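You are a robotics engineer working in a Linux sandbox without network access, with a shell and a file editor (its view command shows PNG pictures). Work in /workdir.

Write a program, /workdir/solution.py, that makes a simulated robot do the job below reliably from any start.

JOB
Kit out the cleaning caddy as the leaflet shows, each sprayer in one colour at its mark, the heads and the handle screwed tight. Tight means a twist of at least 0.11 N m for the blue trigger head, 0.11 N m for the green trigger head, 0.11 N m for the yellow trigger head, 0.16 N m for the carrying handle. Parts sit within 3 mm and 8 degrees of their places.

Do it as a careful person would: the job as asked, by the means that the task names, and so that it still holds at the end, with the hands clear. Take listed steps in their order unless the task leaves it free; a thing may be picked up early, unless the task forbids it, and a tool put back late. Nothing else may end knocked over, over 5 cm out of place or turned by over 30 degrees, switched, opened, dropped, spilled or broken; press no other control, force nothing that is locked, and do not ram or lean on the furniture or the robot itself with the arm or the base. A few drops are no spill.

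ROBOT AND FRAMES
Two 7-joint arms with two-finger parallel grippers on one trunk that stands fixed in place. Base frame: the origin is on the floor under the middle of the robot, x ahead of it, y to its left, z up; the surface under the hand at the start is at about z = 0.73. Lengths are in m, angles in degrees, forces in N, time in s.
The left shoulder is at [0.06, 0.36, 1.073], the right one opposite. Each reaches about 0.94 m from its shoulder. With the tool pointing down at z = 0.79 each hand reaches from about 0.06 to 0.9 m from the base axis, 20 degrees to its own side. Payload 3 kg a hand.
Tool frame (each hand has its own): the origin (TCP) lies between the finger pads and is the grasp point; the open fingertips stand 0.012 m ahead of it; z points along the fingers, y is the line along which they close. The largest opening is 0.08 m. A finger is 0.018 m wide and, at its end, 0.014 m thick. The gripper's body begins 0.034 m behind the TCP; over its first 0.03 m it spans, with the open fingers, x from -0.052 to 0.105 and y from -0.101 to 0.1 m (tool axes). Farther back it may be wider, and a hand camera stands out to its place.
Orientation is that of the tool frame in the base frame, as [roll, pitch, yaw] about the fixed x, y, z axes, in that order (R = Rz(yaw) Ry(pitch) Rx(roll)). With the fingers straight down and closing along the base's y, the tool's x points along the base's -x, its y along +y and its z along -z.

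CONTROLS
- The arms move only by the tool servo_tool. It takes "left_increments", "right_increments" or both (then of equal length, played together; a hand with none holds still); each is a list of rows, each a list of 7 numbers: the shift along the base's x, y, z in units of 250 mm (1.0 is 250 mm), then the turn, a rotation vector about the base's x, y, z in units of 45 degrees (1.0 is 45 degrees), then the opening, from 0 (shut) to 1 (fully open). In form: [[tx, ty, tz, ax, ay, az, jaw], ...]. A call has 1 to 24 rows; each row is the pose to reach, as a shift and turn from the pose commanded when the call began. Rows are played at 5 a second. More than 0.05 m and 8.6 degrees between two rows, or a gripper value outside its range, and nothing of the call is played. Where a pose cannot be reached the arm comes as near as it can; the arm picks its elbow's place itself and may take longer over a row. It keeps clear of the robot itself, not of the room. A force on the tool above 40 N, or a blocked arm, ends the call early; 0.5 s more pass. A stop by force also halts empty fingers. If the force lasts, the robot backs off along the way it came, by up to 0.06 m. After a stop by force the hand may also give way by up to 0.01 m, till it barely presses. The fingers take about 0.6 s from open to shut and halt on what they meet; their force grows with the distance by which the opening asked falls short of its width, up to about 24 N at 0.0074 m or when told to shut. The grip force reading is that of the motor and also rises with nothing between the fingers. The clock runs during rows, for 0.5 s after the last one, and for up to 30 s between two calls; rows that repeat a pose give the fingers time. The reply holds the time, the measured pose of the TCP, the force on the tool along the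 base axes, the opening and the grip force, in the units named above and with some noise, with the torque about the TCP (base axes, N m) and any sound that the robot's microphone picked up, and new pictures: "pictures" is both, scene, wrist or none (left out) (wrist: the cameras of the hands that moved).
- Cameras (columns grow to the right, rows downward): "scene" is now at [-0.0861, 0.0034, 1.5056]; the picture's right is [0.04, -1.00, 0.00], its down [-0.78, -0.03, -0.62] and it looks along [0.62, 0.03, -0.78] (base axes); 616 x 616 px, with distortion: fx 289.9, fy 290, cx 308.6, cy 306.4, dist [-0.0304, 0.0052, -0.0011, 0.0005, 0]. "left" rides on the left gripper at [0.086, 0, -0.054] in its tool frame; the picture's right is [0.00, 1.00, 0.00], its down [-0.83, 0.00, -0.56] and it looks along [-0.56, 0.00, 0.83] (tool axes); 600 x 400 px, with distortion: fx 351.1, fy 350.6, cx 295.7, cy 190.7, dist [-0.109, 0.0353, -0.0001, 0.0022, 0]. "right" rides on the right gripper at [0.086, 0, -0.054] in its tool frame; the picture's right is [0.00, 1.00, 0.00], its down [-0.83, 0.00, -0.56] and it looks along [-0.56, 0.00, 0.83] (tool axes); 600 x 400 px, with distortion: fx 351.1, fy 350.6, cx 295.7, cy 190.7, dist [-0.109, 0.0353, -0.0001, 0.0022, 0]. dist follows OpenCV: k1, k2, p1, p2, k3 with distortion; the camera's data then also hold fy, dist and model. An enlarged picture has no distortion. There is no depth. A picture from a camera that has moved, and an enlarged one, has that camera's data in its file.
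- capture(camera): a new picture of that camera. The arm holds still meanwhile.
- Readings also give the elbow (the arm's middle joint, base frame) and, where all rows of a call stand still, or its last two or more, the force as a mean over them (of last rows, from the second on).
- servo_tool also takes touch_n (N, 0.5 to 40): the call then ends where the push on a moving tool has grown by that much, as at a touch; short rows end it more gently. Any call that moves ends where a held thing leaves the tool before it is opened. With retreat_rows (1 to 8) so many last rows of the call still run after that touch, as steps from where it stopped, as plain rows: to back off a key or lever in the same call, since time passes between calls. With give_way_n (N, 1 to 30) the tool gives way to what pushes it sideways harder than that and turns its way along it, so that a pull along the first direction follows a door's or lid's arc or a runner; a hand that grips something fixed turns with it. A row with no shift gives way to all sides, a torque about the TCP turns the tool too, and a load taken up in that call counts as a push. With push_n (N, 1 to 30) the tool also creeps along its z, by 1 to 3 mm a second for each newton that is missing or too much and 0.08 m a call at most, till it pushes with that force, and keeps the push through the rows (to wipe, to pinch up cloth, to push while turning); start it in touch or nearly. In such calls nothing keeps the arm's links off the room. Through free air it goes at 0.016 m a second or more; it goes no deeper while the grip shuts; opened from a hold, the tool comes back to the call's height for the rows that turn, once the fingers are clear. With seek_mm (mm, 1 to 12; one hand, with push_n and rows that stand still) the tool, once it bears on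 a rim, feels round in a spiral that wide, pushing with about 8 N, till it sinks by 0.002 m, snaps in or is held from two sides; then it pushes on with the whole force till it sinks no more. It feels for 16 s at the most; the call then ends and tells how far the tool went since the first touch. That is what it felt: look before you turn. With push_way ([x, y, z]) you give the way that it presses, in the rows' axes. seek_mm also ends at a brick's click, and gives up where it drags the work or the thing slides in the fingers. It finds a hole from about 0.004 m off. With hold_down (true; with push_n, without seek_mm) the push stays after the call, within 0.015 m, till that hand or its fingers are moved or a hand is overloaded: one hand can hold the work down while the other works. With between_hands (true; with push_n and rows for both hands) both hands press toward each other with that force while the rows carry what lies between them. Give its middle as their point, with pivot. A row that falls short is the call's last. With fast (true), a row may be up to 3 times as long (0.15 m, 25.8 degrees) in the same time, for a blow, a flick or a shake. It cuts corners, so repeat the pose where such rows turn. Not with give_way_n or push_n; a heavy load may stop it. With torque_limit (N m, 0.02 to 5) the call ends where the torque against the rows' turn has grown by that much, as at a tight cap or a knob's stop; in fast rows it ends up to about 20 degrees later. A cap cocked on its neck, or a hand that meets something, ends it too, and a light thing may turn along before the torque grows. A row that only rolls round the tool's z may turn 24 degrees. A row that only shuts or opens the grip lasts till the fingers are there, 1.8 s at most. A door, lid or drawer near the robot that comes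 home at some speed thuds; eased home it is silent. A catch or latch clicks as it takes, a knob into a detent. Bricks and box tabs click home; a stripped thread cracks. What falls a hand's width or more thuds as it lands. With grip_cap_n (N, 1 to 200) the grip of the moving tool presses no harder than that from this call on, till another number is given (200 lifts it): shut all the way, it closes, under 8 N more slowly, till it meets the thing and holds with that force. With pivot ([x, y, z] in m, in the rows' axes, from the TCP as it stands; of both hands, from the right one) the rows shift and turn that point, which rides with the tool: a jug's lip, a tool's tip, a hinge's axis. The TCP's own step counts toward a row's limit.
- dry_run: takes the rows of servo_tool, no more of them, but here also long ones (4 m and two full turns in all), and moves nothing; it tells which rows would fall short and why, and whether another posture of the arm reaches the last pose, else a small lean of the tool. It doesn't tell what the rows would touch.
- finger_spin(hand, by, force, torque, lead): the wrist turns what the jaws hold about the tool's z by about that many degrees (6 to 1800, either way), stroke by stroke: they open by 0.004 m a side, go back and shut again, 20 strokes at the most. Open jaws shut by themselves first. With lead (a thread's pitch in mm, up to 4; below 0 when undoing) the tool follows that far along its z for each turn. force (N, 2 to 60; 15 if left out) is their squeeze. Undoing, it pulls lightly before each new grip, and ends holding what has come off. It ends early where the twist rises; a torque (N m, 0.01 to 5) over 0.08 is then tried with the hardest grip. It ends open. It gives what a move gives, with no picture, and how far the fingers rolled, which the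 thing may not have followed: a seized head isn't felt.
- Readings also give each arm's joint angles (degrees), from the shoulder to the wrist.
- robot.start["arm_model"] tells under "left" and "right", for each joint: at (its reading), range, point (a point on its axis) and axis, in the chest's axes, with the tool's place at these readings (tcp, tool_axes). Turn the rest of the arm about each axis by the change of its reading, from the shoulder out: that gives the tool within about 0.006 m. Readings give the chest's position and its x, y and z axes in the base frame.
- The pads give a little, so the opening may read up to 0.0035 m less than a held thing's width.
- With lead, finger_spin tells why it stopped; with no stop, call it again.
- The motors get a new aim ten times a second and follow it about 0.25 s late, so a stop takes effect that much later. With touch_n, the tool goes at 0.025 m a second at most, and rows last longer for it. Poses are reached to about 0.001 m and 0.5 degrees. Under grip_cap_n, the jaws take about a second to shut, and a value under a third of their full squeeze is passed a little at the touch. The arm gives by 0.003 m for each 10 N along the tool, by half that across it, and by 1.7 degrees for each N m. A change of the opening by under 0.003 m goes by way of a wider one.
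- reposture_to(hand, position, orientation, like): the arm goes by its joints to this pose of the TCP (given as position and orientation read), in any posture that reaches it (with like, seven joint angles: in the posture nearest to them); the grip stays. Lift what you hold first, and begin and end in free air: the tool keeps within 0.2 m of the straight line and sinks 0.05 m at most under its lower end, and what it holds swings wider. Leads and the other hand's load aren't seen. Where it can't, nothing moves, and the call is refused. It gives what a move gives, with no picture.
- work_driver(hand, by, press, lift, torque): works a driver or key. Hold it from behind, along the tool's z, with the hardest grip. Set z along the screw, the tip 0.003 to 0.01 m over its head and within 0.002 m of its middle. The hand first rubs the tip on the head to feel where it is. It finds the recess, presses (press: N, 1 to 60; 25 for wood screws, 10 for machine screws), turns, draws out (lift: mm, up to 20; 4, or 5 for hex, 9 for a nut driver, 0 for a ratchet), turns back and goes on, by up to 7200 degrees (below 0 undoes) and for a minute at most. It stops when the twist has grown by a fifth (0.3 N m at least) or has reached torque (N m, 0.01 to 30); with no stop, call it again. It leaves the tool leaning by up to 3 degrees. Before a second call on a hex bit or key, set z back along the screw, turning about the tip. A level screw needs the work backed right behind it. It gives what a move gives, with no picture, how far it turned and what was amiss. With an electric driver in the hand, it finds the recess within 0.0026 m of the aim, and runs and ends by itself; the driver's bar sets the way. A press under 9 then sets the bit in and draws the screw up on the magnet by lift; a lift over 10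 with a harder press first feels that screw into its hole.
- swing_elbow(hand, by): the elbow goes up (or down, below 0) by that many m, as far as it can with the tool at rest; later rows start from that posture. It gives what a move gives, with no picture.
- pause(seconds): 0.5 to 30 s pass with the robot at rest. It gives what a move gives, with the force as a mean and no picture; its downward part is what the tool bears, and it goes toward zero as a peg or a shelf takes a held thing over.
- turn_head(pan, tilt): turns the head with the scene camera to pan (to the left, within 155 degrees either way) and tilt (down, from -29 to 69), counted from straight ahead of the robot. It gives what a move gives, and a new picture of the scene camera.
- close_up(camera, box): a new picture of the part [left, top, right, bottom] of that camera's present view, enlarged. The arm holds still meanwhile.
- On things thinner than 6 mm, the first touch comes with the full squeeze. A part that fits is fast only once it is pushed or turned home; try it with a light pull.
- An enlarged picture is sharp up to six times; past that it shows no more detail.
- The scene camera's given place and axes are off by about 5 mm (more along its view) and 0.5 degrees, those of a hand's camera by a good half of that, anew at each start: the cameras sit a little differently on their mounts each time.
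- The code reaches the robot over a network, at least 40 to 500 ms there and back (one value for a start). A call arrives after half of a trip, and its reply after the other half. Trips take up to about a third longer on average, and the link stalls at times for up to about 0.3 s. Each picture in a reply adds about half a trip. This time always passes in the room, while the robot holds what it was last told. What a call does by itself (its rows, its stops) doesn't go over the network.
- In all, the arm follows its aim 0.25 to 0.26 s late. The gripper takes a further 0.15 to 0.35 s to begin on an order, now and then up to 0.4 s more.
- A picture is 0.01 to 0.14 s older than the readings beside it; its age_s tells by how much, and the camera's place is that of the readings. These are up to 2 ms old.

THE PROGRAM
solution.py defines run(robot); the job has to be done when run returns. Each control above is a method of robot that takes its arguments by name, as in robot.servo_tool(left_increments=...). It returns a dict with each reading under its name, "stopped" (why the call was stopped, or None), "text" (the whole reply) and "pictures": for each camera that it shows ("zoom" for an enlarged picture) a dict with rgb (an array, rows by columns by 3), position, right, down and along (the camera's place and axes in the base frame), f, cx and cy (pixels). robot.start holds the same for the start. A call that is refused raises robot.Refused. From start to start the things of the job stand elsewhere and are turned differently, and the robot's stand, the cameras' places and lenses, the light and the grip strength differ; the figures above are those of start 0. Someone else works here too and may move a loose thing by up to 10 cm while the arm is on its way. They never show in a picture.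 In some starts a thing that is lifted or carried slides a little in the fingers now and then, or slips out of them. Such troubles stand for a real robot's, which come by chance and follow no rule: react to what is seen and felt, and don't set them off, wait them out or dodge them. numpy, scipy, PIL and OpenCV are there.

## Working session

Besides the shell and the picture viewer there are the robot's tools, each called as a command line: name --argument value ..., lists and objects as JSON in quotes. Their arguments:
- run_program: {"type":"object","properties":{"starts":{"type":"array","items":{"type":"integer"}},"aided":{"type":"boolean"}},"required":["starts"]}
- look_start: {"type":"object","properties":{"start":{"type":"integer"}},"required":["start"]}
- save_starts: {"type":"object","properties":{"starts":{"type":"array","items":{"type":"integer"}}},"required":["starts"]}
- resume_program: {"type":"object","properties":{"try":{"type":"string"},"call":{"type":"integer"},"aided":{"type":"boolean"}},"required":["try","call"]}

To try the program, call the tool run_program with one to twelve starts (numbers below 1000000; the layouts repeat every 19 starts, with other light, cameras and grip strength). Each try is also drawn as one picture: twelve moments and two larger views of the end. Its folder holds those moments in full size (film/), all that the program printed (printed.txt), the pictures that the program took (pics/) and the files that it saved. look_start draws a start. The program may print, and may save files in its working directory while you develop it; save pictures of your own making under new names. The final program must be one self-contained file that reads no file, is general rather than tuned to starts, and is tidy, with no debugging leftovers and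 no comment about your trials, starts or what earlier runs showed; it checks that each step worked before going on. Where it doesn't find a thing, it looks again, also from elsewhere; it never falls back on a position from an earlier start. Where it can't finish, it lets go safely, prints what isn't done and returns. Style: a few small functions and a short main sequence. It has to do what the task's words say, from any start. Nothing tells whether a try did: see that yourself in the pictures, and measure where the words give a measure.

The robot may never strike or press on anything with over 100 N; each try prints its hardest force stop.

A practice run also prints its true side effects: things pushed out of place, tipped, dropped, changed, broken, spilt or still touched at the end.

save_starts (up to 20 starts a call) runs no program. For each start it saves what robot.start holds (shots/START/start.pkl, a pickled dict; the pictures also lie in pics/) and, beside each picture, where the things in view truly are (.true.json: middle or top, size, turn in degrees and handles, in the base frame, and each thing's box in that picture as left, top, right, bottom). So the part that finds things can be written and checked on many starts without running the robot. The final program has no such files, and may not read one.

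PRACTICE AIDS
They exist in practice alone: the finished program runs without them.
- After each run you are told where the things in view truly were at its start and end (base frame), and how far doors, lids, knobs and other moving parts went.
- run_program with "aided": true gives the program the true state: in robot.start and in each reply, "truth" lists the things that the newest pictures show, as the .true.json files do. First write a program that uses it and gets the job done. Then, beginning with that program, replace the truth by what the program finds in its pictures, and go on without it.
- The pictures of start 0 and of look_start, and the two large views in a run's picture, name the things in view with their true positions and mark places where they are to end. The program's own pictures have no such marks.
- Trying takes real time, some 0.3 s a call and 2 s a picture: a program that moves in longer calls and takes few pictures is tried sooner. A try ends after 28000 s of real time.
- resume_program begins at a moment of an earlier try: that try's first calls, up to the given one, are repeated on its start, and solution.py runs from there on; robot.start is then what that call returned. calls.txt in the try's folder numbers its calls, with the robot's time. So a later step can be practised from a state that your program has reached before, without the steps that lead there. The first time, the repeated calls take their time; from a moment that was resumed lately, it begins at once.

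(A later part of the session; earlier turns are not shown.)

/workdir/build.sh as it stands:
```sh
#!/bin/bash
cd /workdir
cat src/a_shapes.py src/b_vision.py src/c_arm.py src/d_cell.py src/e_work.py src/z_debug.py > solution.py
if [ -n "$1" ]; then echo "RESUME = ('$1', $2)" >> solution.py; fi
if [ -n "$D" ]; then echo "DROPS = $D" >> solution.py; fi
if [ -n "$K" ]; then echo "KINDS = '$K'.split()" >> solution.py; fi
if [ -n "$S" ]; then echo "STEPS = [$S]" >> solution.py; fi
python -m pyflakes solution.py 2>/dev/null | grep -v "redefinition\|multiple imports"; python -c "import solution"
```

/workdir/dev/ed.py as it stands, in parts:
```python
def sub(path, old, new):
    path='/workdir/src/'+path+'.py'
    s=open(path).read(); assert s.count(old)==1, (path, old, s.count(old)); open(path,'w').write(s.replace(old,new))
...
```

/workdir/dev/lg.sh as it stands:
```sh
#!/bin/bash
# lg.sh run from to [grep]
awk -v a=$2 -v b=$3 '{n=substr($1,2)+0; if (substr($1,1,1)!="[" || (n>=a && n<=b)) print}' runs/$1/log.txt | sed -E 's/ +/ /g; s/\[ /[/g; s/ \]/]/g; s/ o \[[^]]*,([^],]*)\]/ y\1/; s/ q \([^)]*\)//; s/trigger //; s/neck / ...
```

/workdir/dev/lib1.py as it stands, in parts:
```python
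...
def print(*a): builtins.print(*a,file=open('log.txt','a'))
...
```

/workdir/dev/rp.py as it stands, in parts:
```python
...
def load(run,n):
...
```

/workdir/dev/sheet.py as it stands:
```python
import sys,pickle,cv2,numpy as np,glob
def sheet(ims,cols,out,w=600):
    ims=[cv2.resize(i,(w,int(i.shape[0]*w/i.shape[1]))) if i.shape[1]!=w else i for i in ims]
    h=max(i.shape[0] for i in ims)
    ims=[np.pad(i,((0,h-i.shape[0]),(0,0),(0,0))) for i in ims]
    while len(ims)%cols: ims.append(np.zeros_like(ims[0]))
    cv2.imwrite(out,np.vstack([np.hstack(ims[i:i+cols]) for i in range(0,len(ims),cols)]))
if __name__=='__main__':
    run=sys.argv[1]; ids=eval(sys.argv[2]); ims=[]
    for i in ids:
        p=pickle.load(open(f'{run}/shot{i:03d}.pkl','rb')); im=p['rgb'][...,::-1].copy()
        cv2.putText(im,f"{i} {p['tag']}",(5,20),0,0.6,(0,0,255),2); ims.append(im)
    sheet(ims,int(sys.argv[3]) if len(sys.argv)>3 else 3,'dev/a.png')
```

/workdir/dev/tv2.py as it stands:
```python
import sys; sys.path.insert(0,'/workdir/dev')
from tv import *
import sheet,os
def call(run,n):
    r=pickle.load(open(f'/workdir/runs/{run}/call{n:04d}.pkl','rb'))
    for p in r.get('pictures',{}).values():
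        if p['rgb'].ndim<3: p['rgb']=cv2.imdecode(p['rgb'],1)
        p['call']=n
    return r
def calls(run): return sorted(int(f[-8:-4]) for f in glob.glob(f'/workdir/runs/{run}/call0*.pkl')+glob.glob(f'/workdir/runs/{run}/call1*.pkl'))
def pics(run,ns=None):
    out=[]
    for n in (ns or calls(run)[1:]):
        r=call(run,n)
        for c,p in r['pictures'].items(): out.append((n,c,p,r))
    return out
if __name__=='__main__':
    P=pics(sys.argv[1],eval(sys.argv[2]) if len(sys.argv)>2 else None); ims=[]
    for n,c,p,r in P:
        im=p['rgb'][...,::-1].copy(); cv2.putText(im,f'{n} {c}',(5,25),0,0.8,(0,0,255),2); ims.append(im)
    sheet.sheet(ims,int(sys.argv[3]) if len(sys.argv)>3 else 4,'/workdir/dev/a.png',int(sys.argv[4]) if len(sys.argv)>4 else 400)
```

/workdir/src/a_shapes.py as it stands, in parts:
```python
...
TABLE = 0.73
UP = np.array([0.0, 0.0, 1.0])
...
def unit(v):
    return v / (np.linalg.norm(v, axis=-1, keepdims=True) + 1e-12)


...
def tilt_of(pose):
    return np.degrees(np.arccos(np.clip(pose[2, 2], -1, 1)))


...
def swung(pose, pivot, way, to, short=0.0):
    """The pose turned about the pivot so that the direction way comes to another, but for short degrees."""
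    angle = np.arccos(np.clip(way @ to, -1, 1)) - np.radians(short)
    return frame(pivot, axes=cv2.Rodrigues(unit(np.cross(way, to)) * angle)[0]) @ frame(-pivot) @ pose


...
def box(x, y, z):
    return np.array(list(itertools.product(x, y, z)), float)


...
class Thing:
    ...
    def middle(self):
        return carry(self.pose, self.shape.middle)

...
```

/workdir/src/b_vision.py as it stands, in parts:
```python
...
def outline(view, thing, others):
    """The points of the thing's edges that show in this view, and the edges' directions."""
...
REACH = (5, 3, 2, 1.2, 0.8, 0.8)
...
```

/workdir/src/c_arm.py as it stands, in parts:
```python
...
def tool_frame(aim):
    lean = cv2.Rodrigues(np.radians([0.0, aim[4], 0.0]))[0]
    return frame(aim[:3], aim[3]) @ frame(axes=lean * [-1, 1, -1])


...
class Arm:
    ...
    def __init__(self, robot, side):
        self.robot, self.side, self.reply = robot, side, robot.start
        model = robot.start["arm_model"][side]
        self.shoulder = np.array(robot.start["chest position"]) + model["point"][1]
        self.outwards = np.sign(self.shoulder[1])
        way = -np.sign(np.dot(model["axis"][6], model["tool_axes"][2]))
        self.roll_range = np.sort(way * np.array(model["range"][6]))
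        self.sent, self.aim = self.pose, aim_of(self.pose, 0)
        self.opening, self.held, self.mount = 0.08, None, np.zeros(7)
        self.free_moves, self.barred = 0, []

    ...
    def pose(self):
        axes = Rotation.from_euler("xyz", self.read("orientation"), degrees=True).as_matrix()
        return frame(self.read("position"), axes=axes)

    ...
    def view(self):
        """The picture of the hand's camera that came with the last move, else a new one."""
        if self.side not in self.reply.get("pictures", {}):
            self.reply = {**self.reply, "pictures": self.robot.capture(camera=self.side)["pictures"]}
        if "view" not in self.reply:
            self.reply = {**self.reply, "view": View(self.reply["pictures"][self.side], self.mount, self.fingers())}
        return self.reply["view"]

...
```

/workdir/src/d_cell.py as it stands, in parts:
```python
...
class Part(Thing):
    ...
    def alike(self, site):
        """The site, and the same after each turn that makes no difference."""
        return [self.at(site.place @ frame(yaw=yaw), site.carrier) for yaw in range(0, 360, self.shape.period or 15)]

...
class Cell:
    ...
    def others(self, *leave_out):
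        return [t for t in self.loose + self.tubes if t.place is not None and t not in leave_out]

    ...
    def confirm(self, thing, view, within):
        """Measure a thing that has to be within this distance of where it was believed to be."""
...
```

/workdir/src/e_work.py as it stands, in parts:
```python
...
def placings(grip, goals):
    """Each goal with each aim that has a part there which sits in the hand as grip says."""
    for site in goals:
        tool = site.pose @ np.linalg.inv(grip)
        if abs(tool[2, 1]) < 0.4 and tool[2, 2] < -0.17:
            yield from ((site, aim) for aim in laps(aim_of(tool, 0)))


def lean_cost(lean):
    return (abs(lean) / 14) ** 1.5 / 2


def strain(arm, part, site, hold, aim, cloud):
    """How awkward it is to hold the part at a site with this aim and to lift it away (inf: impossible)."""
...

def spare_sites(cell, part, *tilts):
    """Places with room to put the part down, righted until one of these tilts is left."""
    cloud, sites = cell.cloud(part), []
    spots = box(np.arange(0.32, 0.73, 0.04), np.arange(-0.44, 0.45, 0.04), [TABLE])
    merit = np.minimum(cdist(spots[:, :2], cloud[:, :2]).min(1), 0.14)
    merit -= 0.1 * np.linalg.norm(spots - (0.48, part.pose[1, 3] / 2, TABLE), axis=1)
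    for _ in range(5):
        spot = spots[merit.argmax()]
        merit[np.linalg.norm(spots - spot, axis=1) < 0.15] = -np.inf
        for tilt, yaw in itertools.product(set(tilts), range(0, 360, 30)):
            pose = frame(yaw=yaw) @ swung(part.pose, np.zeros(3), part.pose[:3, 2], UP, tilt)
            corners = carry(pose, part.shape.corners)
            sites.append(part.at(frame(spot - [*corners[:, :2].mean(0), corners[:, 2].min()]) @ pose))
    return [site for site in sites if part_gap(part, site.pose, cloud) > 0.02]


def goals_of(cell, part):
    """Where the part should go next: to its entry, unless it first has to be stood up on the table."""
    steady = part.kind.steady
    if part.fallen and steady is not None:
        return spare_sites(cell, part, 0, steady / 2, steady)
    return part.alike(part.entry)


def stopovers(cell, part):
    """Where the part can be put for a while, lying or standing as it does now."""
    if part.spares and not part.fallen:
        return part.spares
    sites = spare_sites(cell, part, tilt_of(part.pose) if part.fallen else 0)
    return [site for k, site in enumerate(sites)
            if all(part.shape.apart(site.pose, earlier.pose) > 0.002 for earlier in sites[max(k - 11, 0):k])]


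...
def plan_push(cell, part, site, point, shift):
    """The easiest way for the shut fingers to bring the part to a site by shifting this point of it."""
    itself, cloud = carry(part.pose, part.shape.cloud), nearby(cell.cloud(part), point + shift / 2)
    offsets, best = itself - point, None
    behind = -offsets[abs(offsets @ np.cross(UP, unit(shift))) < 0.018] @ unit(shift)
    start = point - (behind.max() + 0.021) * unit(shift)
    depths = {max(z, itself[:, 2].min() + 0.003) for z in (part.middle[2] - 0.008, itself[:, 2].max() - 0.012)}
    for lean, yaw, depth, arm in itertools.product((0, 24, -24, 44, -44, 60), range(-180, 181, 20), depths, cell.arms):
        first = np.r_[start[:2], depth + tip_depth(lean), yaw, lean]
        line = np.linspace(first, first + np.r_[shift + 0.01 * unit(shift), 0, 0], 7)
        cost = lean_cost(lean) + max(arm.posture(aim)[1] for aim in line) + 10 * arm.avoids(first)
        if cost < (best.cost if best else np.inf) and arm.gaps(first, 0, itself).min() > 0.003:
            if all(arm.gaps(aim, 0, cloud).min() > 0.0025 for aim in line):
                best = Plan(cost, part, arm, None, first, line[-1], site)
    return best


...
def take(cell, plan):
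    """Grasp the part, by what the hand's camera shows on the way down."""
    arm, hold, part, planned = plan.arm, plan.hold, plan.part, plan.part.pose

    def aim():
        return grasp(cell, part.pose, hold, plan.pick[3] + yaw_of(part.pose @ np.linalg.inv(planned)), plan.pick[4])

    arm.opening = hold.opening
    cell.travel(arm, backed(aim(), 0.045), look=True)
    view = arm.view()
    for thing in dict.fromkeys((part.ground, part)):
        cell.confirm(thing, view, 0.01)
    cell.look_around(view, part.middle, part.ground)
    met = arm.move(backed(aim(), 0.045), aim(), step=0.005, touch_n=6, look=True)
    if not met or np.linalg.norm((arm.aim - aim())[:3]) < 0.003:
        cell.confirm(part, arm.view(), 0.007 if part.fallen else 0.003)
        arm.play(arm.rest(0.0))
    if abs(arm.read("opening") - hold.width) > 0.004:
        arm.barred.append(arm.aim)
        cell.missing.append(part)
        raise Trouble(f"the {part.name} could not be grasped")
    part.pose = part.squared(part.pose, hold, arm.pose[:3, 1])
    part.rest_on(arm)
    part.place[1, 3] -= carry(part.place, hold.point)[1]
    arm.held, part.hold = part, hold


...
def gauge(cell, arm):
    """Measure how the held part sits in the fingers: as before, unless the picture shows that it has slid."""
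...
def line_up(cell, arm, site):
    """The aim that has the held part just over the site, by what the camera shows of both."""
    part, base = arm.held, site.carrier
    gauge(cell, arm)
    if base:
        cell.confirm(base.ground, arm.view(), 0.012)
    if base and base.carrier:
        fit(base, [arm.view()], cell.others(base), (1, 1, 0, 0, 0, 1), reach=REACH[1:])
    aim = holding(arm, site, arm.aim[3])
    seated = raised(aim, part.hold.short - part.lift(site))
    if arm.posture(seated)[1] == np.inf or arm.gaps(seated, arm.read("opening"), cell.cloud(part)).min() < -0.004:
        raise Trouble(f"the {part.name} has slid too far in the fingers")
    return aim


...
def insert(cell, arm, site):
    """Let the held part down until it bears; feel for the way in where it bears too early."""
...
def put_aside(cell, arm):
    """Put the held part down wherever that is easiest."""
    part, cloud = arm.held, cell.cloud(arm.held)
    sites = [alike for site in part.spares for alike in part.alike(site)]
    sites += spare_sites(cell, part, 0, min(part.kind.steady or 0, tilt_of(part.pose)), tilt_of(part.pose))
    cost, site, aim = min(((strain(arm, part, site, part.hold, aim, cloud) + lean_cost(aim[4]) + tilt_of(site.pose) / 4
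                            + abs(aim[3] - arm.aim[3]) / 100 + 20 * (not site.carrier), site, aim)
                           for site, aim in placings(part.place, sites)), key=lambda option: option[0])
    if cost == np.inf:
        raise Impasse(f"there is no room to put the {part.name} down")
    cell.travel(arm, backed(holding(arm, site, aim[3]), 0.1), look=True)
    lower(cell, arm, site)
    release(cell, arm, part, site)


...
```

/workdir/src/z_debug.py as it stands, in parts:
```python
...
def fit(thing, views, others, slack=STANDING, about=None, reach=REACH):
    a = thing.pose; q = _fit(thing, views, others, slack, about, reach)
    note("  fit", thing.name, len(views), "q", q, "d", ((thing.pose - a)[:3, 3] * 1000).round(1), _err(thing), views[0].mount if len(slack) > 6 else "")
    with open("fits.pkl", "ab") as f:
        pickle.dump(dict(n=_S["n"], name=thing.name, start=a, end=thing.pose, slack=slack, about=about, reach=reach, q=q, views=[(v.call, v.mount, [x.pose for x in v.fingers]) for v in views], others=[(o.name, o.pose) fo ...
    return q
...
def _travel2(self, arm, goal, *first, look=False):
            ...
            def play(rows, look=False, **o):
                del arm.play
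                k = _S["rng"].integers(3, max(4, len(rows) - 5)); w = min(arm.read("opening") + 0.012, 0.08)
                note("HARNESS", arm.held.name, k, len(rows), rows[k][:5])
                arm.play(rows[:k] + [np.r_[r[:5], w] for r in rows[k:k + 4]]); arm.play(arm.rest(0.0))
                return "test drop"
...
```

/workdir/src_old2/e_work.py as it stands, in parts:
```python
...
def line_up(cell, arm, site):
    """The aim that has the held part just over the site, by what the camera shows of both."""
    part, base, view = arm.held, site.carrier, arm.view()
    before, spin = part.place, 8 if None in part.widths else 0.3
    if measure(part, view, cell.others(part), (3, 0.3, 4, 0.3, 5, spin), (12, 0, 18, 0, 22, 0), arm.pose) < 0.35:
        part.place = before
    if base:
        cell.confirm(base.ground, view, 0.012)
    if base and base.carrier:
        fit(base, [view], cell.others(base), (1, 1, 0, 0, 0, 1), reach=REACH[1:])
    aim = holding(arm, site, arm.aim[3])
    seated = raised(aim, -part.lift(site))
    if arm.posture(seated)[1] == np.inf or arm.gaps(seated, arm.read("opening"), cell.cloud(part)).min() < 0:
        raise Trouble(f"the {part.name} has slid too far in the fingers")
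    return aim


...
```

```bash
cd /workdir; cat > dev/e1.py <<'E'
import sys; sys.path.insert(0,'dev')
from ed import *
W='src/e_work.py'; C='src/d_cell.py'
sub(W,"tool[2, 2] < -0.17:","tool[2, 2] < -0.42:")
sub(W,'''    part, base = arm.held, site.carrier
    gauge(cell, arm)
    if base:
        cell.confirm(base.ground, arm.view(), 0.012)
    if base and base.carrier:
        fit(base, [arm.view()], cell.others(base), (1, 1, 0, 0, 0, 1), reach=REACH[1:])
''','''    part, base, view = arm.held, site.carrier, arm.view()
    gauge(cell, arm)
    if base and len(outline(view, base.ground, cell.others(base.ground))[0]) > 25:
        cell.confirm(base.ground, view, 0.012)
        if base.carrier:
            fit(base, [view], cell.others(base), (1, 1, 0, 0, 0, 1), reach=REACH[1:])
''')
sub(W,'''def spare_sites(cell, part, *tilts):
    """Places with room to put the part down, righted until one of these tilts is left."""
    cloud, sites = cell.cloud(part), []
    spots = box(np.arange(0.32, 0.73, 0.04), np.arange(-0.44, 0.45, 0.04), [TABLE])
''','''def spare_sites(cell, part, attitude, *tilts):
    """Places with room to put the part down, righted from an attitude until one of these tilts is left."""
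    cloud, sites, nearest = cell.cloud(part), [], 0.44 if part.kind.steady is None else 0.32
    spots = box(np.arange(nearest, 0.73, 0.04), np.arange(-0.44, 0.45, 0.04), [TABLE])
''')
sub(W,"swung(part.pose, np.zeros(3), part.pose[:3, 2], UP, tilt)","swung(attitude, np.zeros(3), attitude[:3, 2], UP, tilt)")
sub(W,"spare_sites(cell, part, 0, steady / 2, steady)","spare_sites(cell, part, part.pose, 0, steady / 2, steady)")
sub(W,"spare_sites(cell, part, tilt_of(part.pose) if part.fallen else 0)","spare_sites(cell, part, part.pose, tilt_of(part.pose) if part.fallen else 0)")
sub(W,'''    part, cloud = arm.held, cell.cloud(arm.held)
    sites = [alike for site in part.spares for alike in part.alike(site)]
    sites += spare_sites(cell, part, 0, min(part.kind.steady or 0, tilt_of(part.pose)), tilt_of(part.pose))
    cost, site, aim = min(((strain(arm, part, site, part.hold, aim, cloud) + lean_cost(aim[4]) + tilt_of(site.pose) / 4
                            + abs(aim[3] - arm.aim[3]) / 100 + 20 * (not site.carrier), site, aim)
                           for site, aim in placings(part.place, sites)), key=lambda option: option[0])
    if cost == np.inf:
''','''    part, cloud = arm.held, cell.cloud(arm.held)
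    attitude = tool_frame(arm.took) @ part.place
    tilts = [tilt_of(attitude)] + ([] if part.kind.steady is None else [0, min(part.kind.steady, tilt_of(attitude))])
    sites = [alike for site in part.spares for alike in part.alike(site)] + spare_sites(cell, part, attitude, *tilts)
    options = [(strain(arm, part, site, part.hold, aim, cloud) + lean_cost(aim[4]) + tilt_of(site.pose) / 4
                + abs(aim[3] - arm.aim[3]) / 100 + 20 * (not site.carrier), site, aim)
               for site, aim in placings(part.place, sites)]
    cost, site, aim = min(options, key=lambda option: option[0], default=(np.inf, None, None))
    if cost == np.inf:
''')
sub(W,"    arm.held, part.hold = part, hold\n","    arm.held, arm.took, part.hold = part, arm.aim, hold\n")
sub('src/c_arm.py',"self.opening, self.held, self.mount = 0.08, None, np.zeros(7)","self.opening, self.held, self.took, self.mount = 0.08, None, None, np.zeros(7)")
sub(W,'''    offsets, best = itself - point, None
    behind = -offsets[abs(offsets @ np.cross(UP, unit(shift))) < 0.018] @ unit(shift)
    start = point - (behind.max() + 0.021) * unit(shift)
    depths = {max(z, itself[:, 2].min() + 0.003) for z in (part.middle[2] - 0.008, itself[:, 2].max() - 0.012)}
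''','''    front, best = itself[abs((itself - point) @ np.cross(UP, unit(shift))) < 0.014], None
    start = point - (np.max((point - front) @ unit(shift)) + 0.021) * unit(shift)
    depths = {max(z, itself[:, 2].min() + 0.003) for z in (front[:, 2].mean() - 0.008, front[:, 2].max() - 0.012)}
''')
E
python dev/e1.py; grep -n "spare_sites" src/*.py dev/t_plan.py | cut -c1-150; ./build.sh; export OMP_NUM_THREADS=1; (timeout 560 python dev/t_rest.py tube "range(0,22)" > /tmp/a.txt 2>&1 &  timeout 560 python dev/t_rest.py tube "range(22,44)" > /tmp/b.txt 2>&1; wait); cat /tmp/a.txt /tmp/b.txt | cut -c1-150
```

```text
src/e_work.py:96:def spare_sites(cell, part, *tilts):
src/e_work.py:116:        return spare_sites(cell, part, 0, steady / 2, steady)
src/e_work.py:124:    sites = spare_sites(cell, part, tilt_of(part.pose) if part.fallen else 0)
src/e_work.py:490:    sites += spare_sites(cell, part, 0, min(part.kind.steady or 0, tilt_of(part.pose)), tilt_of(part.pose))
0 16s t~84@0.66,0.43 VIA-t:l17/-12 t:l8/44>-40
1 13s t~84@0.71,0.21 VIA-t:l17/12 t:l7/34>-50
2 141s t~84@0.68,0.02 PUSH-t:l3/44[3] FAIL there is n
3 1s t~84@0.37,0.22 t:r12/-12>72
4 0s t~84@0.62,0.30 t:l10/24>-60
5 1s t~84@0.38,0.08C t:l9/-12>72
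6 26s t~84@0.37,0.04 VIA-t:l15 t:l8/34>-50
7 23s t~84@0.49,0.11 VIA-t:l17/12 t:r8/-12>72
8 17s t~84@0.44,0.41 VIA-t:l16 t:l8/-12>72
9 19s t~84@0.51,0.17C VIA-t:r14P t:r8/-12>72
10 112s t~84@0.68,0.04 VIA-rac:l0 FAIL there is n
11 25s t~84@0.43,0.14 VIA-t:l20/12 t:r8/34>-50
12 1s t~84@0.56,-0.00C t:r17/24>-60
13 11s t~84@0.67,-0.05 VIA-t:l14/-12>4s-20P t:l6/34>-50
14 20s t~84@0.49,-0.08C VIA-t:r14P t:l8/12>-72
15 23s t~84@0.46,0.01C VIA-t:l15/0>15P t:r7/34>-50
16 6s t~84@0.71,0.22 VIA-t:l11s20 t:r7/34>-50
17 22s t~84@0.44,0.10C VIA-t:r14/12 t:l8/12>-72
18 1s t~84@0.51,0.07 t:r10/24>-60
19 17s t~84@0.81,0.17 VIA-t:l15 t:l8/-12>72
20 17s t~84@0.49,0.07C VIA-t:l21/44>2s-60P t:l9/-12>72
22 16s t~84@0.66,0.05 VIA-t:r17 t:l6/34>-50
23 20s t~84@0.65,0.13C VIA-t:l15/0>15P t:l6/34>-50
24 0s t~84@0.43,0.13C t:r6/55>-29
25 21s t~84@0.37,-0.27 VIA-t:r18 t:l6/34>-50
26 2s t~84@0.53,0.26 VIA-rac:l0 t:r9/-24>60
27 6s t~84@0.62,0.24 VIA-t:l14/12s20 t:l9/12>-72
28 17s t~84@0.58,0.28 VIA-t:l16 t:r8/-12>72
29 15s t~84@0.72,0.26 VIA-t:l17/-12 t:r8/-12>72
30 23s t~84@0.35,0.01 VIA-t:r14 t:r8/-12>72
31 94s t~84@0.65,0.09C FAIL there is n
32 17s t~84@0.65,0.29 VIA-t:l18 t:l7/34>-50
33 21s t~84@0.62,0.14 VIA-t:l18 t:l7/34>-50
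34 0s t~84@0.72,0.24 t:l13/12>-72
35 1s t~84@0.48,0.04C t:r14/-12>72
36 22s t~84@0.44,0.10C VIA-t:l13/12 t:l8/-12>72
37 8s t~84@0.40,0.08 VIA-t:r18/24>-7s-20P t:r10/-12>72
38 19s t~84@0.64,0.17 VIA-t:l17 t:l8/12>-72
39 5s t~84@0.72,0.22 VIA-t:l12/0>1s40 t:l12/12>-72
40 14s t~84@0.49,-0.09C VIA-t:r10/12>-4s-20P t:l7/44>-40
41 10s t~84@0.47,0.17 VIA-t:l13/-24>7s-20P t:l9/-12>72
42 19s t~84@0.50,0.16 VIA-t:l18/12 t:l9/34>-50
43 25s t~84@0.37,0.29 VIA-t:l15/12 t:l8/-12>72Traceback (most recent call last):
  File "/workdir/dev/e1.py", line 4, in <module>
    sub(W,"tool[2, 2] < -0.17:","tool[2, 2] < -0.42:")
    ~~~^^^^^^^^^^^^^^^^^^^^^^^^^^^^^^^^^^^^^^^^^^^^^^^
  File "/workdir/dev/ed.py", line 3, in sub
    s=open(path).read(); assert s.count(old)==1, (path, old, s.count(old)); open(path,'w').write(s.replace(old,new))
      ~~~~^^^^^^
FileNotFoundError: [Errno 2] No such file or directory: '/workdir/src/src/e_work.py.py'
```

```bash
cd /workdir; sed -i "s#W='src/e_work.py'; C='src/d_cell.py'#W='e_work'; C='d_cell'#; s#'src/c_arm.py'#'c_arm'#" dev/e1.py; python dev/e1.py && ./build.sh; export OMP_NUM_THREADS=1; (timeout 560 python dev/t_rest.py tube "range(0,20)" > /tmp/a.txt 2>&1 &  timeout 560 python dev/t_rest.py tube "range(22,44)" > /tmp/b.txt 2>&1; wait); cat /tmp/a.txt /tmp/b.txt | cut -c1-150 | sed 's/ t~84//' | paste - - 
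```

```text
0 13s@0.66,0.43 VIA-t:l16/-12 t:l7/34>-50	1 13s@0.71,0.21 VIA-t:l16 t:l10/34>-50
2 124s@0.68,0.02 PUSH-t:l3/44[3] FAIL there is n	3 16s@0.37,0.22 VIA-t:l13 t:l8/34>-50
4 0s@0.62,0.30 t:l10/24>-60	5 1s@0.38,0.08C t:l11/-24>60
6 18s@0.37,0.04 VIA-t:l15 t:l6/34>-50	7 25s@0.49,0.11 VIA-t:r17 t:r9/-24>60
8 23s@0.44,0.41 VIA-t:l19 t:l10/-24>60	9 14s@0.51,0.17C VIA-t:l17P t:l10/44>-40
10 109s@0.68,0.04 VIA-rac:l0 FAIL there is n	11 16s@0.43,0.14 VIA-t:l20/12 t:l7/34>-50
12 1s@0.56,-0.00C t:r17/24>-60	13 10s@0.67,-0.05 VIA-t:l14/-12>4s-20P t:l7/44>-40
14 16s@0.49,-0.08C VIA-t:l15P t:l8/34>-50	15 48s@0.46,0.01C VIA-t:l16P t:r9/34>-50
16 5s@0.71,0.22 VIA-t:l11s20 t:l11/-24>60	17 17s@0.44,0.10C VIA-t:l14/-12 t:l8/34>-50
18 1s@0.51,0.07 t:r10/24>-60	19 16s@0.81,0.17 VIA-t:l16 t:l10/34>-50
22 19s@0.66,0.05 VIA-t:r18 t:l9/24>-60	23 17s@0.65,0.13C VIA-t:l14 t:l8/34>-50
24 0s@0.43,0.13C t:r6/55>-29	25 17s@0.37,-0.27 VIA-t:l20 t:l8/34>-50
26 2s@0.53,0.26 VIA-rac:l0 t:r9/-24>60	27 32s@0.62,0.24 VIA-t:l14/12s20 VIA-t:l11 t:l9/34>-50
28 12s@0.58,0.28 VIA-t:l18 t:l10/-24>60	29 12s@0.72,0.26 VIA-t:l18/-12 t:r9/-24>60
30 14s@0.35,0.01 VIA-t:l14/-12 t:l9/34>-50	31 80s@0.65,0.09C FAIL there is n
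32 14s@0.65,0.29 VIA-t:l18/12 t:l10/44>-40	33 20s@0.62,0.14 VIA-t:l18 t:l7/34>-50
34 11s@0.72,0.24 VIA-t:l16P t:l9/34>-50	35 19s@0.48,0.04C VIA-t:r13 t:l8/34>-50
36 20s@0.44,0.10C VIA-t:l14/12 t:l9/34>-50	37 67s@0.40,0.08 VIA-t:r18/24>-7s-20P VIA-t:r15 t:r10/-24>60
38 27s@0.64,0.17 VIA-t:l18 t:l6/34>-50	39 6s@0.72,0.22 VIA-t:l12/0>1s40 t:l8/34>-50
40 13s@0.49,-0.09C VIA-t:r10/12>-4s-20P t:r7/34>-50	41 10s@0.47,0.17 VIA-t:l13/-24>7s-20P t:r8/34>-50
42 16s@0.50,0.16 VIA-t:l17 t:l8/34>-50	43 16s@0.37,0.29 VIA-t:l16/12 t:l9/-24>60
```

```bash
cd /workdir; grep -n "0.42" src/e_work.py | head -3; sed -i 's/k = _S\["rng"\].integers(3, max(4, len(rows) - 5));/k = _S["rng"].integers(min(7, len(rows) - 6), len(rows) - 4);/' src/z_debug.py; grep -n 'k = _S\["rng"\]' src/z_debug.py | cut -c1-140; D=3 K="tube tube tube" S=0,2 ./build.sh; tail -3 solution.py
```

```text
39:        if abs(tool[2, 1]) < 0.4 and tool[2, 2] < -0.42:
80:            cost = lean_cost(lean) + extra + abs(pick[3] - arm.aim[3]) / 200 + 0.7 * (arm.aim[1] * arm.outwards > 0.42)
99:                k = _S["rng"].integers(min(7, len(rows) - 6), len(rows) - 4); w = min(arm.read("opening") + 0.012, 0.08)
DROPS = 3
KINDS = 'tube tube tube'.split()
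STEPS = [0,2]
```

run_program --starts '[320,321,322,323]' --aided true

```text
start 320: the program ran to its end; ended at 459 s after 135 calls; force stops 0; side effects: none; picture: runs/027_start320/film.png
truly, at the start (base frame, m): cleaning caddy middle [0.586, -0.078, 0.751], turned -66.0 degrees; blue-banded bottle middle [0.36, 0.168, 0.782], turned 109.0 degrees; blue neck ring middle [0.404, 0.008, 0.734], turned -169.0 degrees; dip tube middle [0.64, 0.25, 0.797], turned -90.0 degrees; green-banded bottle middle [0.527, 0.342, 0.782], turned -96.0 degrees; green neck ring middle [0.39, -0.091, 0.734], turned -95.0 degrees; dip tube middle [0.64, 0.2, 0.797], turned -90.0 degrees; yellow-banded bottle middle [0.48, 0.192, 0.782], turned -28.0 degrees; yellow neck ring middle [0.387, 0.257, 0.734], turned 132.0 degrees; dip tube middle [0.64, 0.15, 0.797], turned -90.0 degrees; pumice block middle [0.601, -0.458, 0.748], turned -180.0 degrees; round scrubbing brush middle [0.758, -0.465, 0.76], turned -100.0 degrees; small orange funnel middle [0.572, -0.297, 0.759], turned -9.0 degrees; blue trigger head middle [0.514, -0.36, 0.756], turned 0.0 degrees; green trigger head middle [0.409, -0.449, 0.756], turned -135.0 degrees; yellow trigger head middle [0.365, -0.187, 0.756], turned 84.0 degrees
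truly, at the end (base frame, m): cleaning caddy middle [0.586, -0.078, 0.751], turned -66.0 degrees; blue-banded bottle middle [0.581, 0.029, 0.79], turned 114.0 degrees; blue neck ring middle [0.404, 0.008, 0.734], turned -169.0 degrees; dip tube middle [0.663, -0.154, 0.803], turned 135.0 degrees; green-banded bottle middle [0.624, -0.062, 0.79], turned -156.0 degrees; green neck ring middle [0.39, -0.091, 0.734], turned -95.0 degrees; dip tube middle [0.624, -0.063, 0.803], turned 164.0 degrees; yellow-banded bottle middle [0.663, -0.153, 0.79], turned -66.0 degrees; yellow neck ring middle [0.387, 0.257, 0.734], turned 132.0 degrees; dip tube middle [0.58, 0.028, 0.803], turned 101.0 degrees; pumice block middle [0.601, -0.458, 0.748], turned -180.0 degrees; round scrubbing brush middle [0.758, -0.465, 0.76], turned -100.0 degrees; small orange funnel middle [0.572, -0.297, 0.759], turned -9.0 degrees; blue trigger head middle [0.514, -0.36, 0.756], turned 0.0 degrees; green trigger head middle [0.409, -0.449, 0.756], turned -135.0 degrees; yellow trigger head middle [0.365, -0.187, 0.756], turned 84.0 degrees
Setback: test drop.
Setback: test drop.
Setback: test drop.
Setback: the handle has moved.

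start 321: the program ran to its end; ended at 713 s after 185 calls; force stops 0; side effects: none; picture: runs/027_start321/film.png
truly, at the start (base frame, m): cleaning caddy middle [0.445, -0.054, 0.751], turned 108.0 degrees; blue-banded bottle middle [0.337, 0.396, 0.782], turned -116.0 degrees; blue neck ring middle [0.457, 0.245, 0.734], turned 136.0 degrees; dip tube middle [0.583, 0.289, 0.797], turned -88.0 degrees; green-banded bottle middle [0.674, 0.175, 0.782], turned -153.0 degrees; green neck ring middle [0.355, 0.244, 0.734], turned -86.0 degrees; dip tube middle [0.584, 0.239, 0.797], turned -88.0 degrees; yellow-banded bottle middle [0.636, 0.057, 0.782], turned -41.0 degrees; yellow neck ring middle [0.342, 0.171, 0.734], turned -69.0 degrees; dip tube middle [0.586, 0.189, 0.797], turned -88.0 degrees; pumice block middle [0.623, -0.323, 0.748], turned 27.0 degrees; round scrubbing brush middle [0.531, -0.287, 0.76], turned -41.0 degrees; small orange funnel middle [0.708, -0.421, 0.759], turned -46.0 degrees; blue trigger head middle [0.412, -0.373, 0.756], turned -14.0 degrees; green trigger head middle [0.348, -0.457, 0.756], turned -153.0 degrees; yellow trigger head middle [0.423, -0.297, 0.756], turned -158.0 degrees
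truly, at the end (base frame, m): cleaning caddy middle [0.44, -0.052, 0.751], turned 111.0 degrees; blue-banded bottle middle [0.437, -0.16, 0.79], turned -69.0 degrees; blue neck ring middle [0.457, 0.245, 0.734], turned 136.0 degrees; dip tube middle [0.367, 0.028, 0.803], turned 65.0 degrees; green-banded bottle middle [0.402, -0.066, 0.79], turned -159.0 degrees; green neck ring middle [0.355, 0.244, 0.734], turned -86.0 degrees; dip tube middle [0.402, -0.067, 0.803], turned -118.0 degrees; yellow-banded bottle middle [0.367, 0.027, 0.79], turned -69.0 degrees; yellow neck ring middle [0.342, 0.171, 0.734], turned -69.0 degrees; dip tube middle [0.438, -0.16, 0.803], turned 66.0 degrees; pumice block middle [0.623, -0.323, 0.748], turned 27.0 degrees; round scrubbing brush middle [0.531, -0.287, 0.76], turned -41.0 degrees; small orange funnel middle [0.708, -0.421, 0.759], turned -46.0 degrees; blue trigger head middle [0.412, -0.373, 0.756], turned -14.0 degrees; green trigger head middle [0.348, -0.457, 0.756], turned -153.0 degrees; yellow trigger head middle [0.423, -0.297, 0.756], turned -158.0 degrees
Setback: the blue bottle is gone from its place.
Setback: test drop.
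Setback: test drop.
Setback: test drop.

start 322: the program ran to its end; ended at 894 s after 191 calls; force stops 0; side effects: none; picture: runs/027_start322/film.png
truly, at the start (base frame, m): cleaning caddy middle [0.439, -0.086, 0.751], turned -85.0 degrees; blue-banded bottle middle [0.614, 0.002, 0.782], turned 65.0 degrees; blue neck ring middle [0.392, 0.229, 0.734], turned -75.0 degrees; dip tube middle [0.496, 0.287, 0.797], turned -74.0 degrees; green-banded bottle middle [0.343, 0.167, 0.782], turned 83.0 degrees; green neck ring middle [0.303, 0.265, 0.734], turned -155.0 degrees; dip tube middle [0.51, 0.239, 0.797], turned -74.0 degrees; yellow-banded bottle middle [0.286, -0.084, 0.782], turned 161.0 degrees; yellow neck ring middle [0.294, 0.044, 0.734], turned 128.0 degrees; dip tube middle [0.523, 0.191, 0.797], turned -74.0 degrees; pumice block middle [0.437, -0.402, 0.748], turned -119.0 degrees; round scrubbing brush middle [0.657, -0.481, 0.76], turned 31.0 degrees; small orange funnel middle [0.528, -0.426, 0.759], turned 18.0 degrees; blue trigger head middle [0.276, -0.299, 0.756], turned 10.0 degrees; green trigger head middle [0.359, -0.396, 0.756], turned 94.0 degrees; yellow trigger head middle [0.447, -0.316, 0.756], turned 152.0 degrees
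truly, at the end (base frame, m): cleaning caddy middle [0.439, -0.086, 0.751], turned -85.0 degrees; blue-banded bottle middle [0.471, 0.017, 0.79], turned 94.0 degrees; blue neck ring middle [0.392, 0.229, 0.734], turned -75.0 degrees; dip tube middle [0.485, 0.098, 0.754], turned -17.0 degrees; green-banded bottle middle [0.478, -0.083, 0.79], turned 95.0 degrees; green neck ring middle [0.303, 0.265, 0.734], turned -155.0 degrees; dip tube middle [0.478, -0.084, 0.803], turned 82.0 degrees; yellow-banded bottle middle [0.488, -0.183, 0.79], turned -175.0 degrees; yellow neck ring middle [0.294, 0.044, 0.734], turned 128.0 degrees; dip tube middle [0.471, 0.017, 0.803], turned -146.0 degrees; pumice block middle [0.437, -0.402, 0.748], turned -119.0 degrees; round scrubbing brush middle [0.657, -0.481, 0.76], turned 31.0 degrees; small orange funnel middle [0.528, -0.426, 0.759], turned 18.0 degrees; blue trigger head middle [0.276, -0.299, 0.756], turned 10.0 degrees; green trigger head middle [0.359, -0.396, 0.756], turned 94.0 degrees; yellow trigger head middle [0.447, -0.316, 0.756], turned 152.0 degrees
Setback: the arm fell short.
Setback: test drop.
Setback: the dip tube of the blue bottle has moved.
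Setback: the dip tube of the blue bottle could not be grasped.
Setback: test drop.
Setback: test drop.
Setback: the dip tube of the yellow bottle is gone from its place.
Setback: the dip tube of the yellow bottle is gone from its place.
Setback: the dip tube of the yellow bottle is gone from its place.
Setback: the dip tube of the yellow bottle is gone from its place.
Setback: the dip tube of the yellow bottle is gone from its place.
Setback: the dip tube of the yellow bottle is gone from its place.
Setback: the dip tube of the yellow bottle is gone from its place.
Stopped: too many setbacks. Not done: dip tube of the yellow bottle.

start 323: the program ran to its end; ended at 541 s after 150 calls; force stops 0; side effects: none; picture: runs/027_start323/film.png
truly, at the start (base frame, m): cleaning caddy middle [0.585, -0.007, 0.751], turned -90.0 degrees; blue-banded bottle middle [0.698, 0.273, 0.782], turned -62.0 degrees; blue neck ring middle [0.463, 0.136, 0.734], turned 170.0 degrees; dip tube middle [0.558, 0.411, 0.797], turned -87.0 degrees; green-banded bottle middle [0.445, 0.044, 0.782], turned -3.0 degrees; green neck ring middle [0.433, 0.343, 0.734], turned 123.0 degrees; dip tube middle [0.561, 0.361, 0.797], turned -87.0 degrees; yellow-banded bottle middle [0.534, 0.205, 0.782], turned -99.0 degrees; yellow neck ring middle [0.375, 0.011, 0.734], turned 55.0 degrees; dip tube middle [0.563, 0.311, 0.797], turned -87.0 degrees; pumice block middle [0.596, -0.364, 0.748], turned 96.0 degrees; round scrubbing brush middle [0.727, -0.06, 0.76], turned 53.0 degrees; small orange funnel middle [0.44, -0.086, 0.759], turned -18.0 degrees; blue trigger head middle [0.441, -0.269, 0.756], turned -82.0 degrees; green trigger head middle [0.524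, -0.42, 0.756], turned -71.0 degrees; yellow trigger head middle [0.527, -0.291, 0.756], turned -58.0 degrees
truly, at the end (base frame, m): cleaning caddy middle [0.581, -0.017, 0.751], turned -88.0 degrees; blue-banded bottle middle [0.618, 0.085, 0.79], turned -89.0 degrees; blue neck ring middle [0.463, 0.136, 0.734], turned 170.0 degrees; dip tube middle [0.622, -0.114, 0.803], turned 15.0 degrees; green-banded bottle middle [0.621, -0.015, 0.79], turned 2.0 degrees; green neck ring middle [0.433, 0.343, 0.734], turned 123.0 degrees; dip tube middle [0.621, -0.015, 0.803], turned -128.0 degrees; yellow-banded bottle middle [0.623, -0.115, 0.79], turned -88.0 degrees; yellow neck ring middle [0.375, 0.011, 0.734], turned 55.0 degrees; dip tube middle [0.617, 0.084, 0.803], turned -134.0 degrees; pumice block middle [0.596, -0.364, 0.748], turned 96.0 degrees; round scrubbing brush middle [0.727, -0.06, 0.76], turned 53.0 degrees; small orange funnel middle [0.44, -0.086, 0.759], turned -18.0 degrees; blue trigger head middle [0.441, -0.269, 0.756], turned -82.0 degrees; green trigger head middle [0.524, -0.42, 0.756], turned -71.0 degrees; yellow trigger head middle [0.527, -0.291, 0.756], turned -58.0 degrees
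Setback: test drop.
Setback: test drop.
Setback: test drop.
```

```bash
cd /workdir; for r in 320 321 322 323; do W=190 dev/lg.sh 027_start$r 38 999 "plan dip|plan [^bgy]|SETBACK|identified|HARNESS" | sed 's/\. / /g'; echo; done
```

```text
[48 160] HARNESS blue tube 5 10 [0.64 0.15 0.98 -59.93 0.]
[50 164] SETBACK test drop
[56 182] identified blue tube 0.87 [640.73 149.64 746.17] 0.04 rack
[67 214] HARNESS green tube 8 13 [0.63 0.09 0.98 -122.3 0.14]
[69 218] SETBACK test drop
[79 255] identified green tube 0.93 [632.63 106.59 732.4] 83.51 None
[92 311] identified green tube 0.89 [401.55 359.58 733.22] 84.28 None
[104 350] HARNESS yellow tube 16 21 [0.65 -0.07 1 -193.4 11.79]
[106 356] SETBACK test drop
[116 393] identified yellow tube 0.86 [777.92 -218.32 735.56] 85.79 None
[116 393] plan handle right 0.36 0.02 [0.67 -0.31 0.88 -22.66 0.] [0.32 0.12 0.88 -22.66 0.] 0.00 0.00 None
[117 399] SETBACK the handle has moved
[117 399] plan handle right 0.27 0.02 [0.67 -0.31 0.88 31.76 0.] [0.32 0.12 0.88 31.76 0.] 0.00 0.00 None

[58 202] HARNESS blue tube 11 16 [0.5 -0.02 0.98 -87.41 0.15]
[60 207] SETBACK test drop
[67 229] identified blue tube 0.83 [492.64 -32.65 763.65] 83.94 None
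[84 301] identified blue tube 0.85 [502.56 -77.04 763.63] 84.37 None
[95 363] identified blue tube 0.80 [724.53 29.87 733.65] 84.24 None
[107 401] HARNESS green tube 8 15 [0.53 0.14 0.98 -132.91 0.17]
[109 406] SETBACK test drop
[116 427] identified green tube 0.73 [498.78 126.47 781.] 109.26 None
[128 497] identified green tube 0.82 [466.64 530.38 733.38] 83.76 None
[140 545] identified green tube 0.81 [387.95 511.8 733.44] 84.21 None
[152 586] HARNESS yellow tube 10 15 [0.47 0.14 0.98 -162.72 0.25]
[154 591] SETBACK test drop
[161 613] identified yellow tube 0.81 [372.74 70.62 784.15] 111.41 None
[175 672] identified yellow tube 0.79 [471.65 -479.56 734.25] 84.32 None

[60 202] HARNESS blue tube 6 11 [0.51 0.16 0.98 121.65 -0.]
[62 207] SETBACK test drop
[69 230] identified blue tube 0.56 [404.6 165.58 744.83] 96.72 None
[71 268] SETBACK the blue tube has moved
[74 308] SETBACK the blue tube could not be grasped
[80 324] identified blue tube 0.90 [510.72 136.05 732.74] 83.90 None
[94 379] HARNESS green tube 12 18 [0.49 0.02 1 -57.05 0.13]
[96 384] SETBACK test drop
[108 429] identified green tube 0.88 [671.12 -129.56 733.63] 83.99 None
[124 505] identified green tube 0.84 [670.09 166.08 733.79] 84.56 None
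[136 545] HARNESS yellow tube 9 21 [0.49 0.17 1 -159.69 0.08]
[138 550] SETBACK test drop
[145 572] identified yellow tube 0.83 [490.99 143.89 732.58] 64.23 None
[148 605] SETBACK the yellow tube is gone from its place
[152 619] identified yellow tube 0.88 [491.1 143.62 732.4] 64.28 None
[155 652] SETBACK the yellow tube is gone from its place
[159 666] identified yellow tube 0.81 [491.09 143.95 732.22] 64.29 None
[162 699] SETBACK the yellow tube is gone from its place
[166 713] identified yellow tube 0.87 [491.21 143.8 732.44] 64.33 None
[169 746] SETBACK the yellow tube is gone from its place
[173 760] identified yellow tube 0.87 [491.04 143.9 732.65] 64.26 None
[176 794] SETBACK the yellow tube is gone from its place
[180 807] identified yellow tube 0.88 [491.01 143.64 732.75] 64.26 None
[183 841] SETBACK the yellow tube is gone from its place
[187 855] identified yellow tube 0.82 [491.04 143.93 732.36] 64.20 None
[190 888] SETBACK the yellow tube is gone from its place

[47 156] HARNESS blue tube 7 12 [0.59 0.24 0.98 -58.28 -0.04]
[49 160] SETBACK test drop
[55 177] identified blue tube 0.83 [591.44 207.28 732.28] 64.42 None
[69 242] identified blue tube 0.81 [700.87 190.67 733.26] 84.35 None
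[81 281] HARNESS green tube 14 19 [0.61 0.07 1 45.1 0.02]
[83 287] SETBACK test drop
[89 306] identified green tube 0.89 [592.5 21.74 783.86] 112.13 None
[101 353] identified green tube 0.87 [808.42 -483.34 733.78] 84.10 None
[120 422] HARNESS yellow tube 16 23 [0.61 0.04 1 -46.93 -0.03]
[122 429] SETBACK test drop
[129 450] identified yellow tube 0.88 [601.46 35.79 763.12] 83.66 None
[140 510] identified yellow tube 0.85 [763.01 316.32 733.2] 84.16 None
```

```bash
cd /workdir; W=200 dev/lg.sh 027_start322 145 155 "plan|^.[0-9]+ [0-9]+. [LR] |SETB|shows.*tube" | tail -14; W=200 dev/lg.sh 027_start322 146 148 "fit" | tail -8; python dev/tv2.py 027_start322 "[142,143,147,148]" 2 600
```

```text
[147 602] L 18 p [0.4832,0.0854,0.8165] y-97.6 F [0.5,-0.2,0.5] w 39.9 
[148 605] L 12 t6 p [0.48,0.0676,0.7766] y-97.7 F [0.6,-0.5,0.5] w 39.9 
[148 605] shows yellow tube 1
[148 605] SETBACK the yellow tube is gone from its place
[149 608] L 11 p [0.4458,0.0448,0.904] y-133.1 F [0.5,0.1,0.4] w 79.9 
[150 611] L 10 p [0.5057,0.0796,0.9108] y166.8 F [0.7,0.2,0.8] w 79.9 
[151 614] L 10 p [0.4667,0.1371,0.9033] y107.0 F [-0.7,0.0,0.4] w 79.9 
[152 619] L 17 p [0.5355,0.0722,0.9039] y-13.1 F [0.6,-0.6,-0.1] w 79.9 
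[152 619] plan yellow tube left 21.73 0.02 [0.48 0.07 0.78 82.03 24.] [0.72 0.24 0.78 -74.61 24.78] 64.28 64.28 None
[153 645] L 24 p [0.5006,0.081,0.8823] y165.3 F [0.8,0.9,-0.8] w 39.8 
[154 649] L 17 p [0.4829,0.0857,0.8175] y-98.1 F [0.0,0.0,0.1] w 39.8 
[155 652] L 12 t6 p [0.4802,0.0683,0.7756] y-98.1 F [-0.1,0.3,-0.4] w 39.8 
[155 652] shows yellow tube 1
[155 652] SETBACK the yellow tube is gone from its place
[147 602] fit yellow tube q0.90 d [-0.3 0.2 0.] ERR [-0.7 0.3 0.9] yaw 0.0 tilt 64.2/64 
[148 605] fit yellow tube q0.00 d [0. 0. 0.] ERR [-0.7 0.3 0.9] yaw 0.0 tilt 64.2/64 
[148 605] fit yellow tube q0.00 d [0. 0. 0.] ERR [-0.7 0.3 0.9] yaw 0.0 tilt 64.2/64 
[148 605] fit yellow tube q0.00 d [0. 0. 0.] ERR [-0.7 0.3 0.9] yaw 0.0 tilt 64.2/64 
```

View /workdir/dev/a.png

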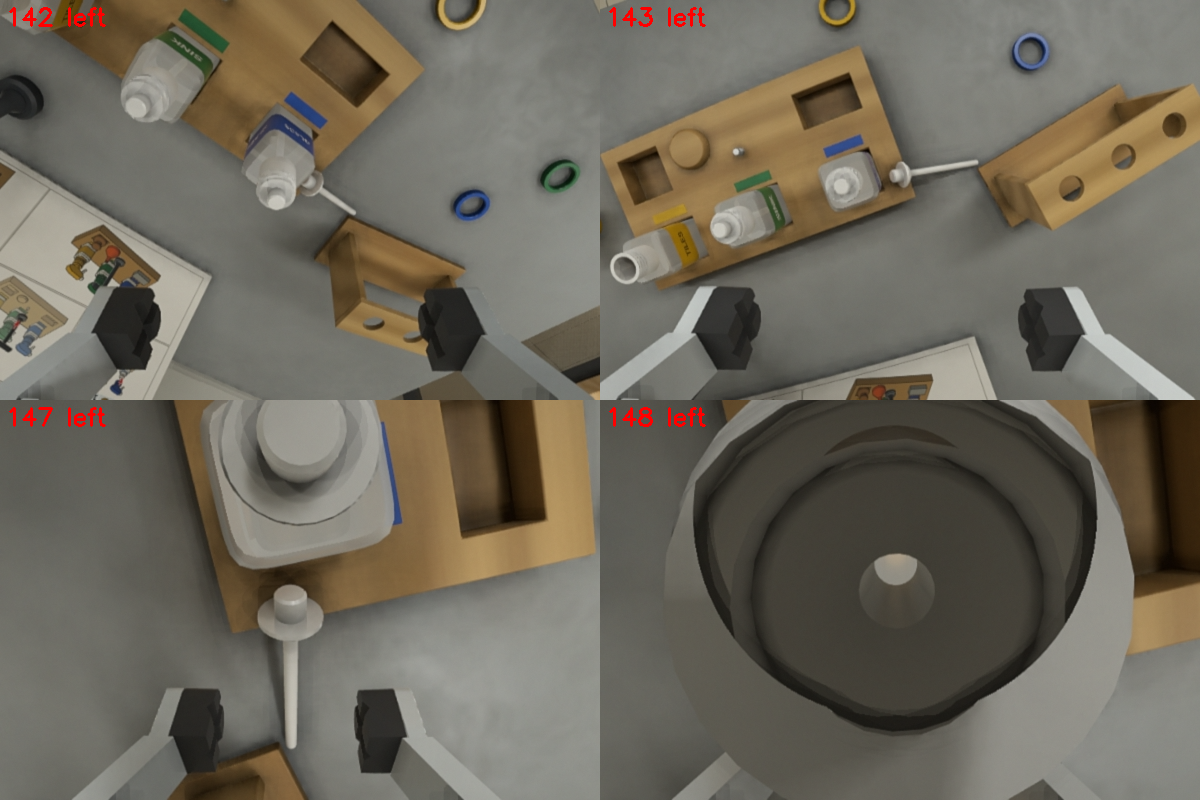

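```bash
cd /workdir; cat > dev/mv.py <<'E'
import sys,pickle,glob,numpy as np
run,name=sys.argv[1:3]; last=None
for f in sorted(glob.glob(f'runs/{run}/call*.pkl')):
    r=pickle.load(open(f,'rb')); T=[t for t in (r.get('truth') or []) if name in t['name']]
    if T:
        c=(tuple(T[0]['centre']),T[0]['yaw'])
        if last and (np.abs(np.subtract(c[0],last[1][0])).max()>0.0015 or abs(c[1]-last[1][1])>1): print(last,'->',f[-8:-4],c)
        last=(f[-8:-4],c)
E
python dev/mv.py 027_start321 caddy; python dev/mv.py 027_start323 caddy; python dev/mv.py 027_start322 "blue-b"; W=200 dev/lg.sh 027_start322 0 48 "SETB|fell|plan" | cut -c1-200
```

```text
('0165', ((0.445, -0.054, 0.751), 108.0)) -> 0166 ((0.44, -0.052, 0.751), 111.0)
('0091', ((0.585, -0.007, 0.751), -90.0)) -> 0092 ((0.581, -0.017, 0.751), -88.0)
('0033', ((0.614, 0.002, 0.782), 65.0)) -> 0034 ((0.47, 0.018, 0.848), 95.0)
('0034', ((0.47, 0.018, 0.848), 95.0)) -> 0035 ((0.471, 0.017, 0.818), 95.0)
('0035', ((0.471, 0.017, 0.818), 95.0)) -> 0036 ((0.471, 0.017, 0.79), 95.0)
[23 87] SETBACK the arm fell short
[30 111] plan blue bottle left 0.18 0.03 [0.61 0. 0.82 -174.34 0.] [0.47 0.02 0.83 -145.17 0.] 0.00 0.00 caddy
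[40 142] plan green bottle right 0.82 0.03 [0.34 0.17 0.82 67.04 0.] [0.48 -0.08 0.83 79.83 0.] 0.00 0.00 caddy
```

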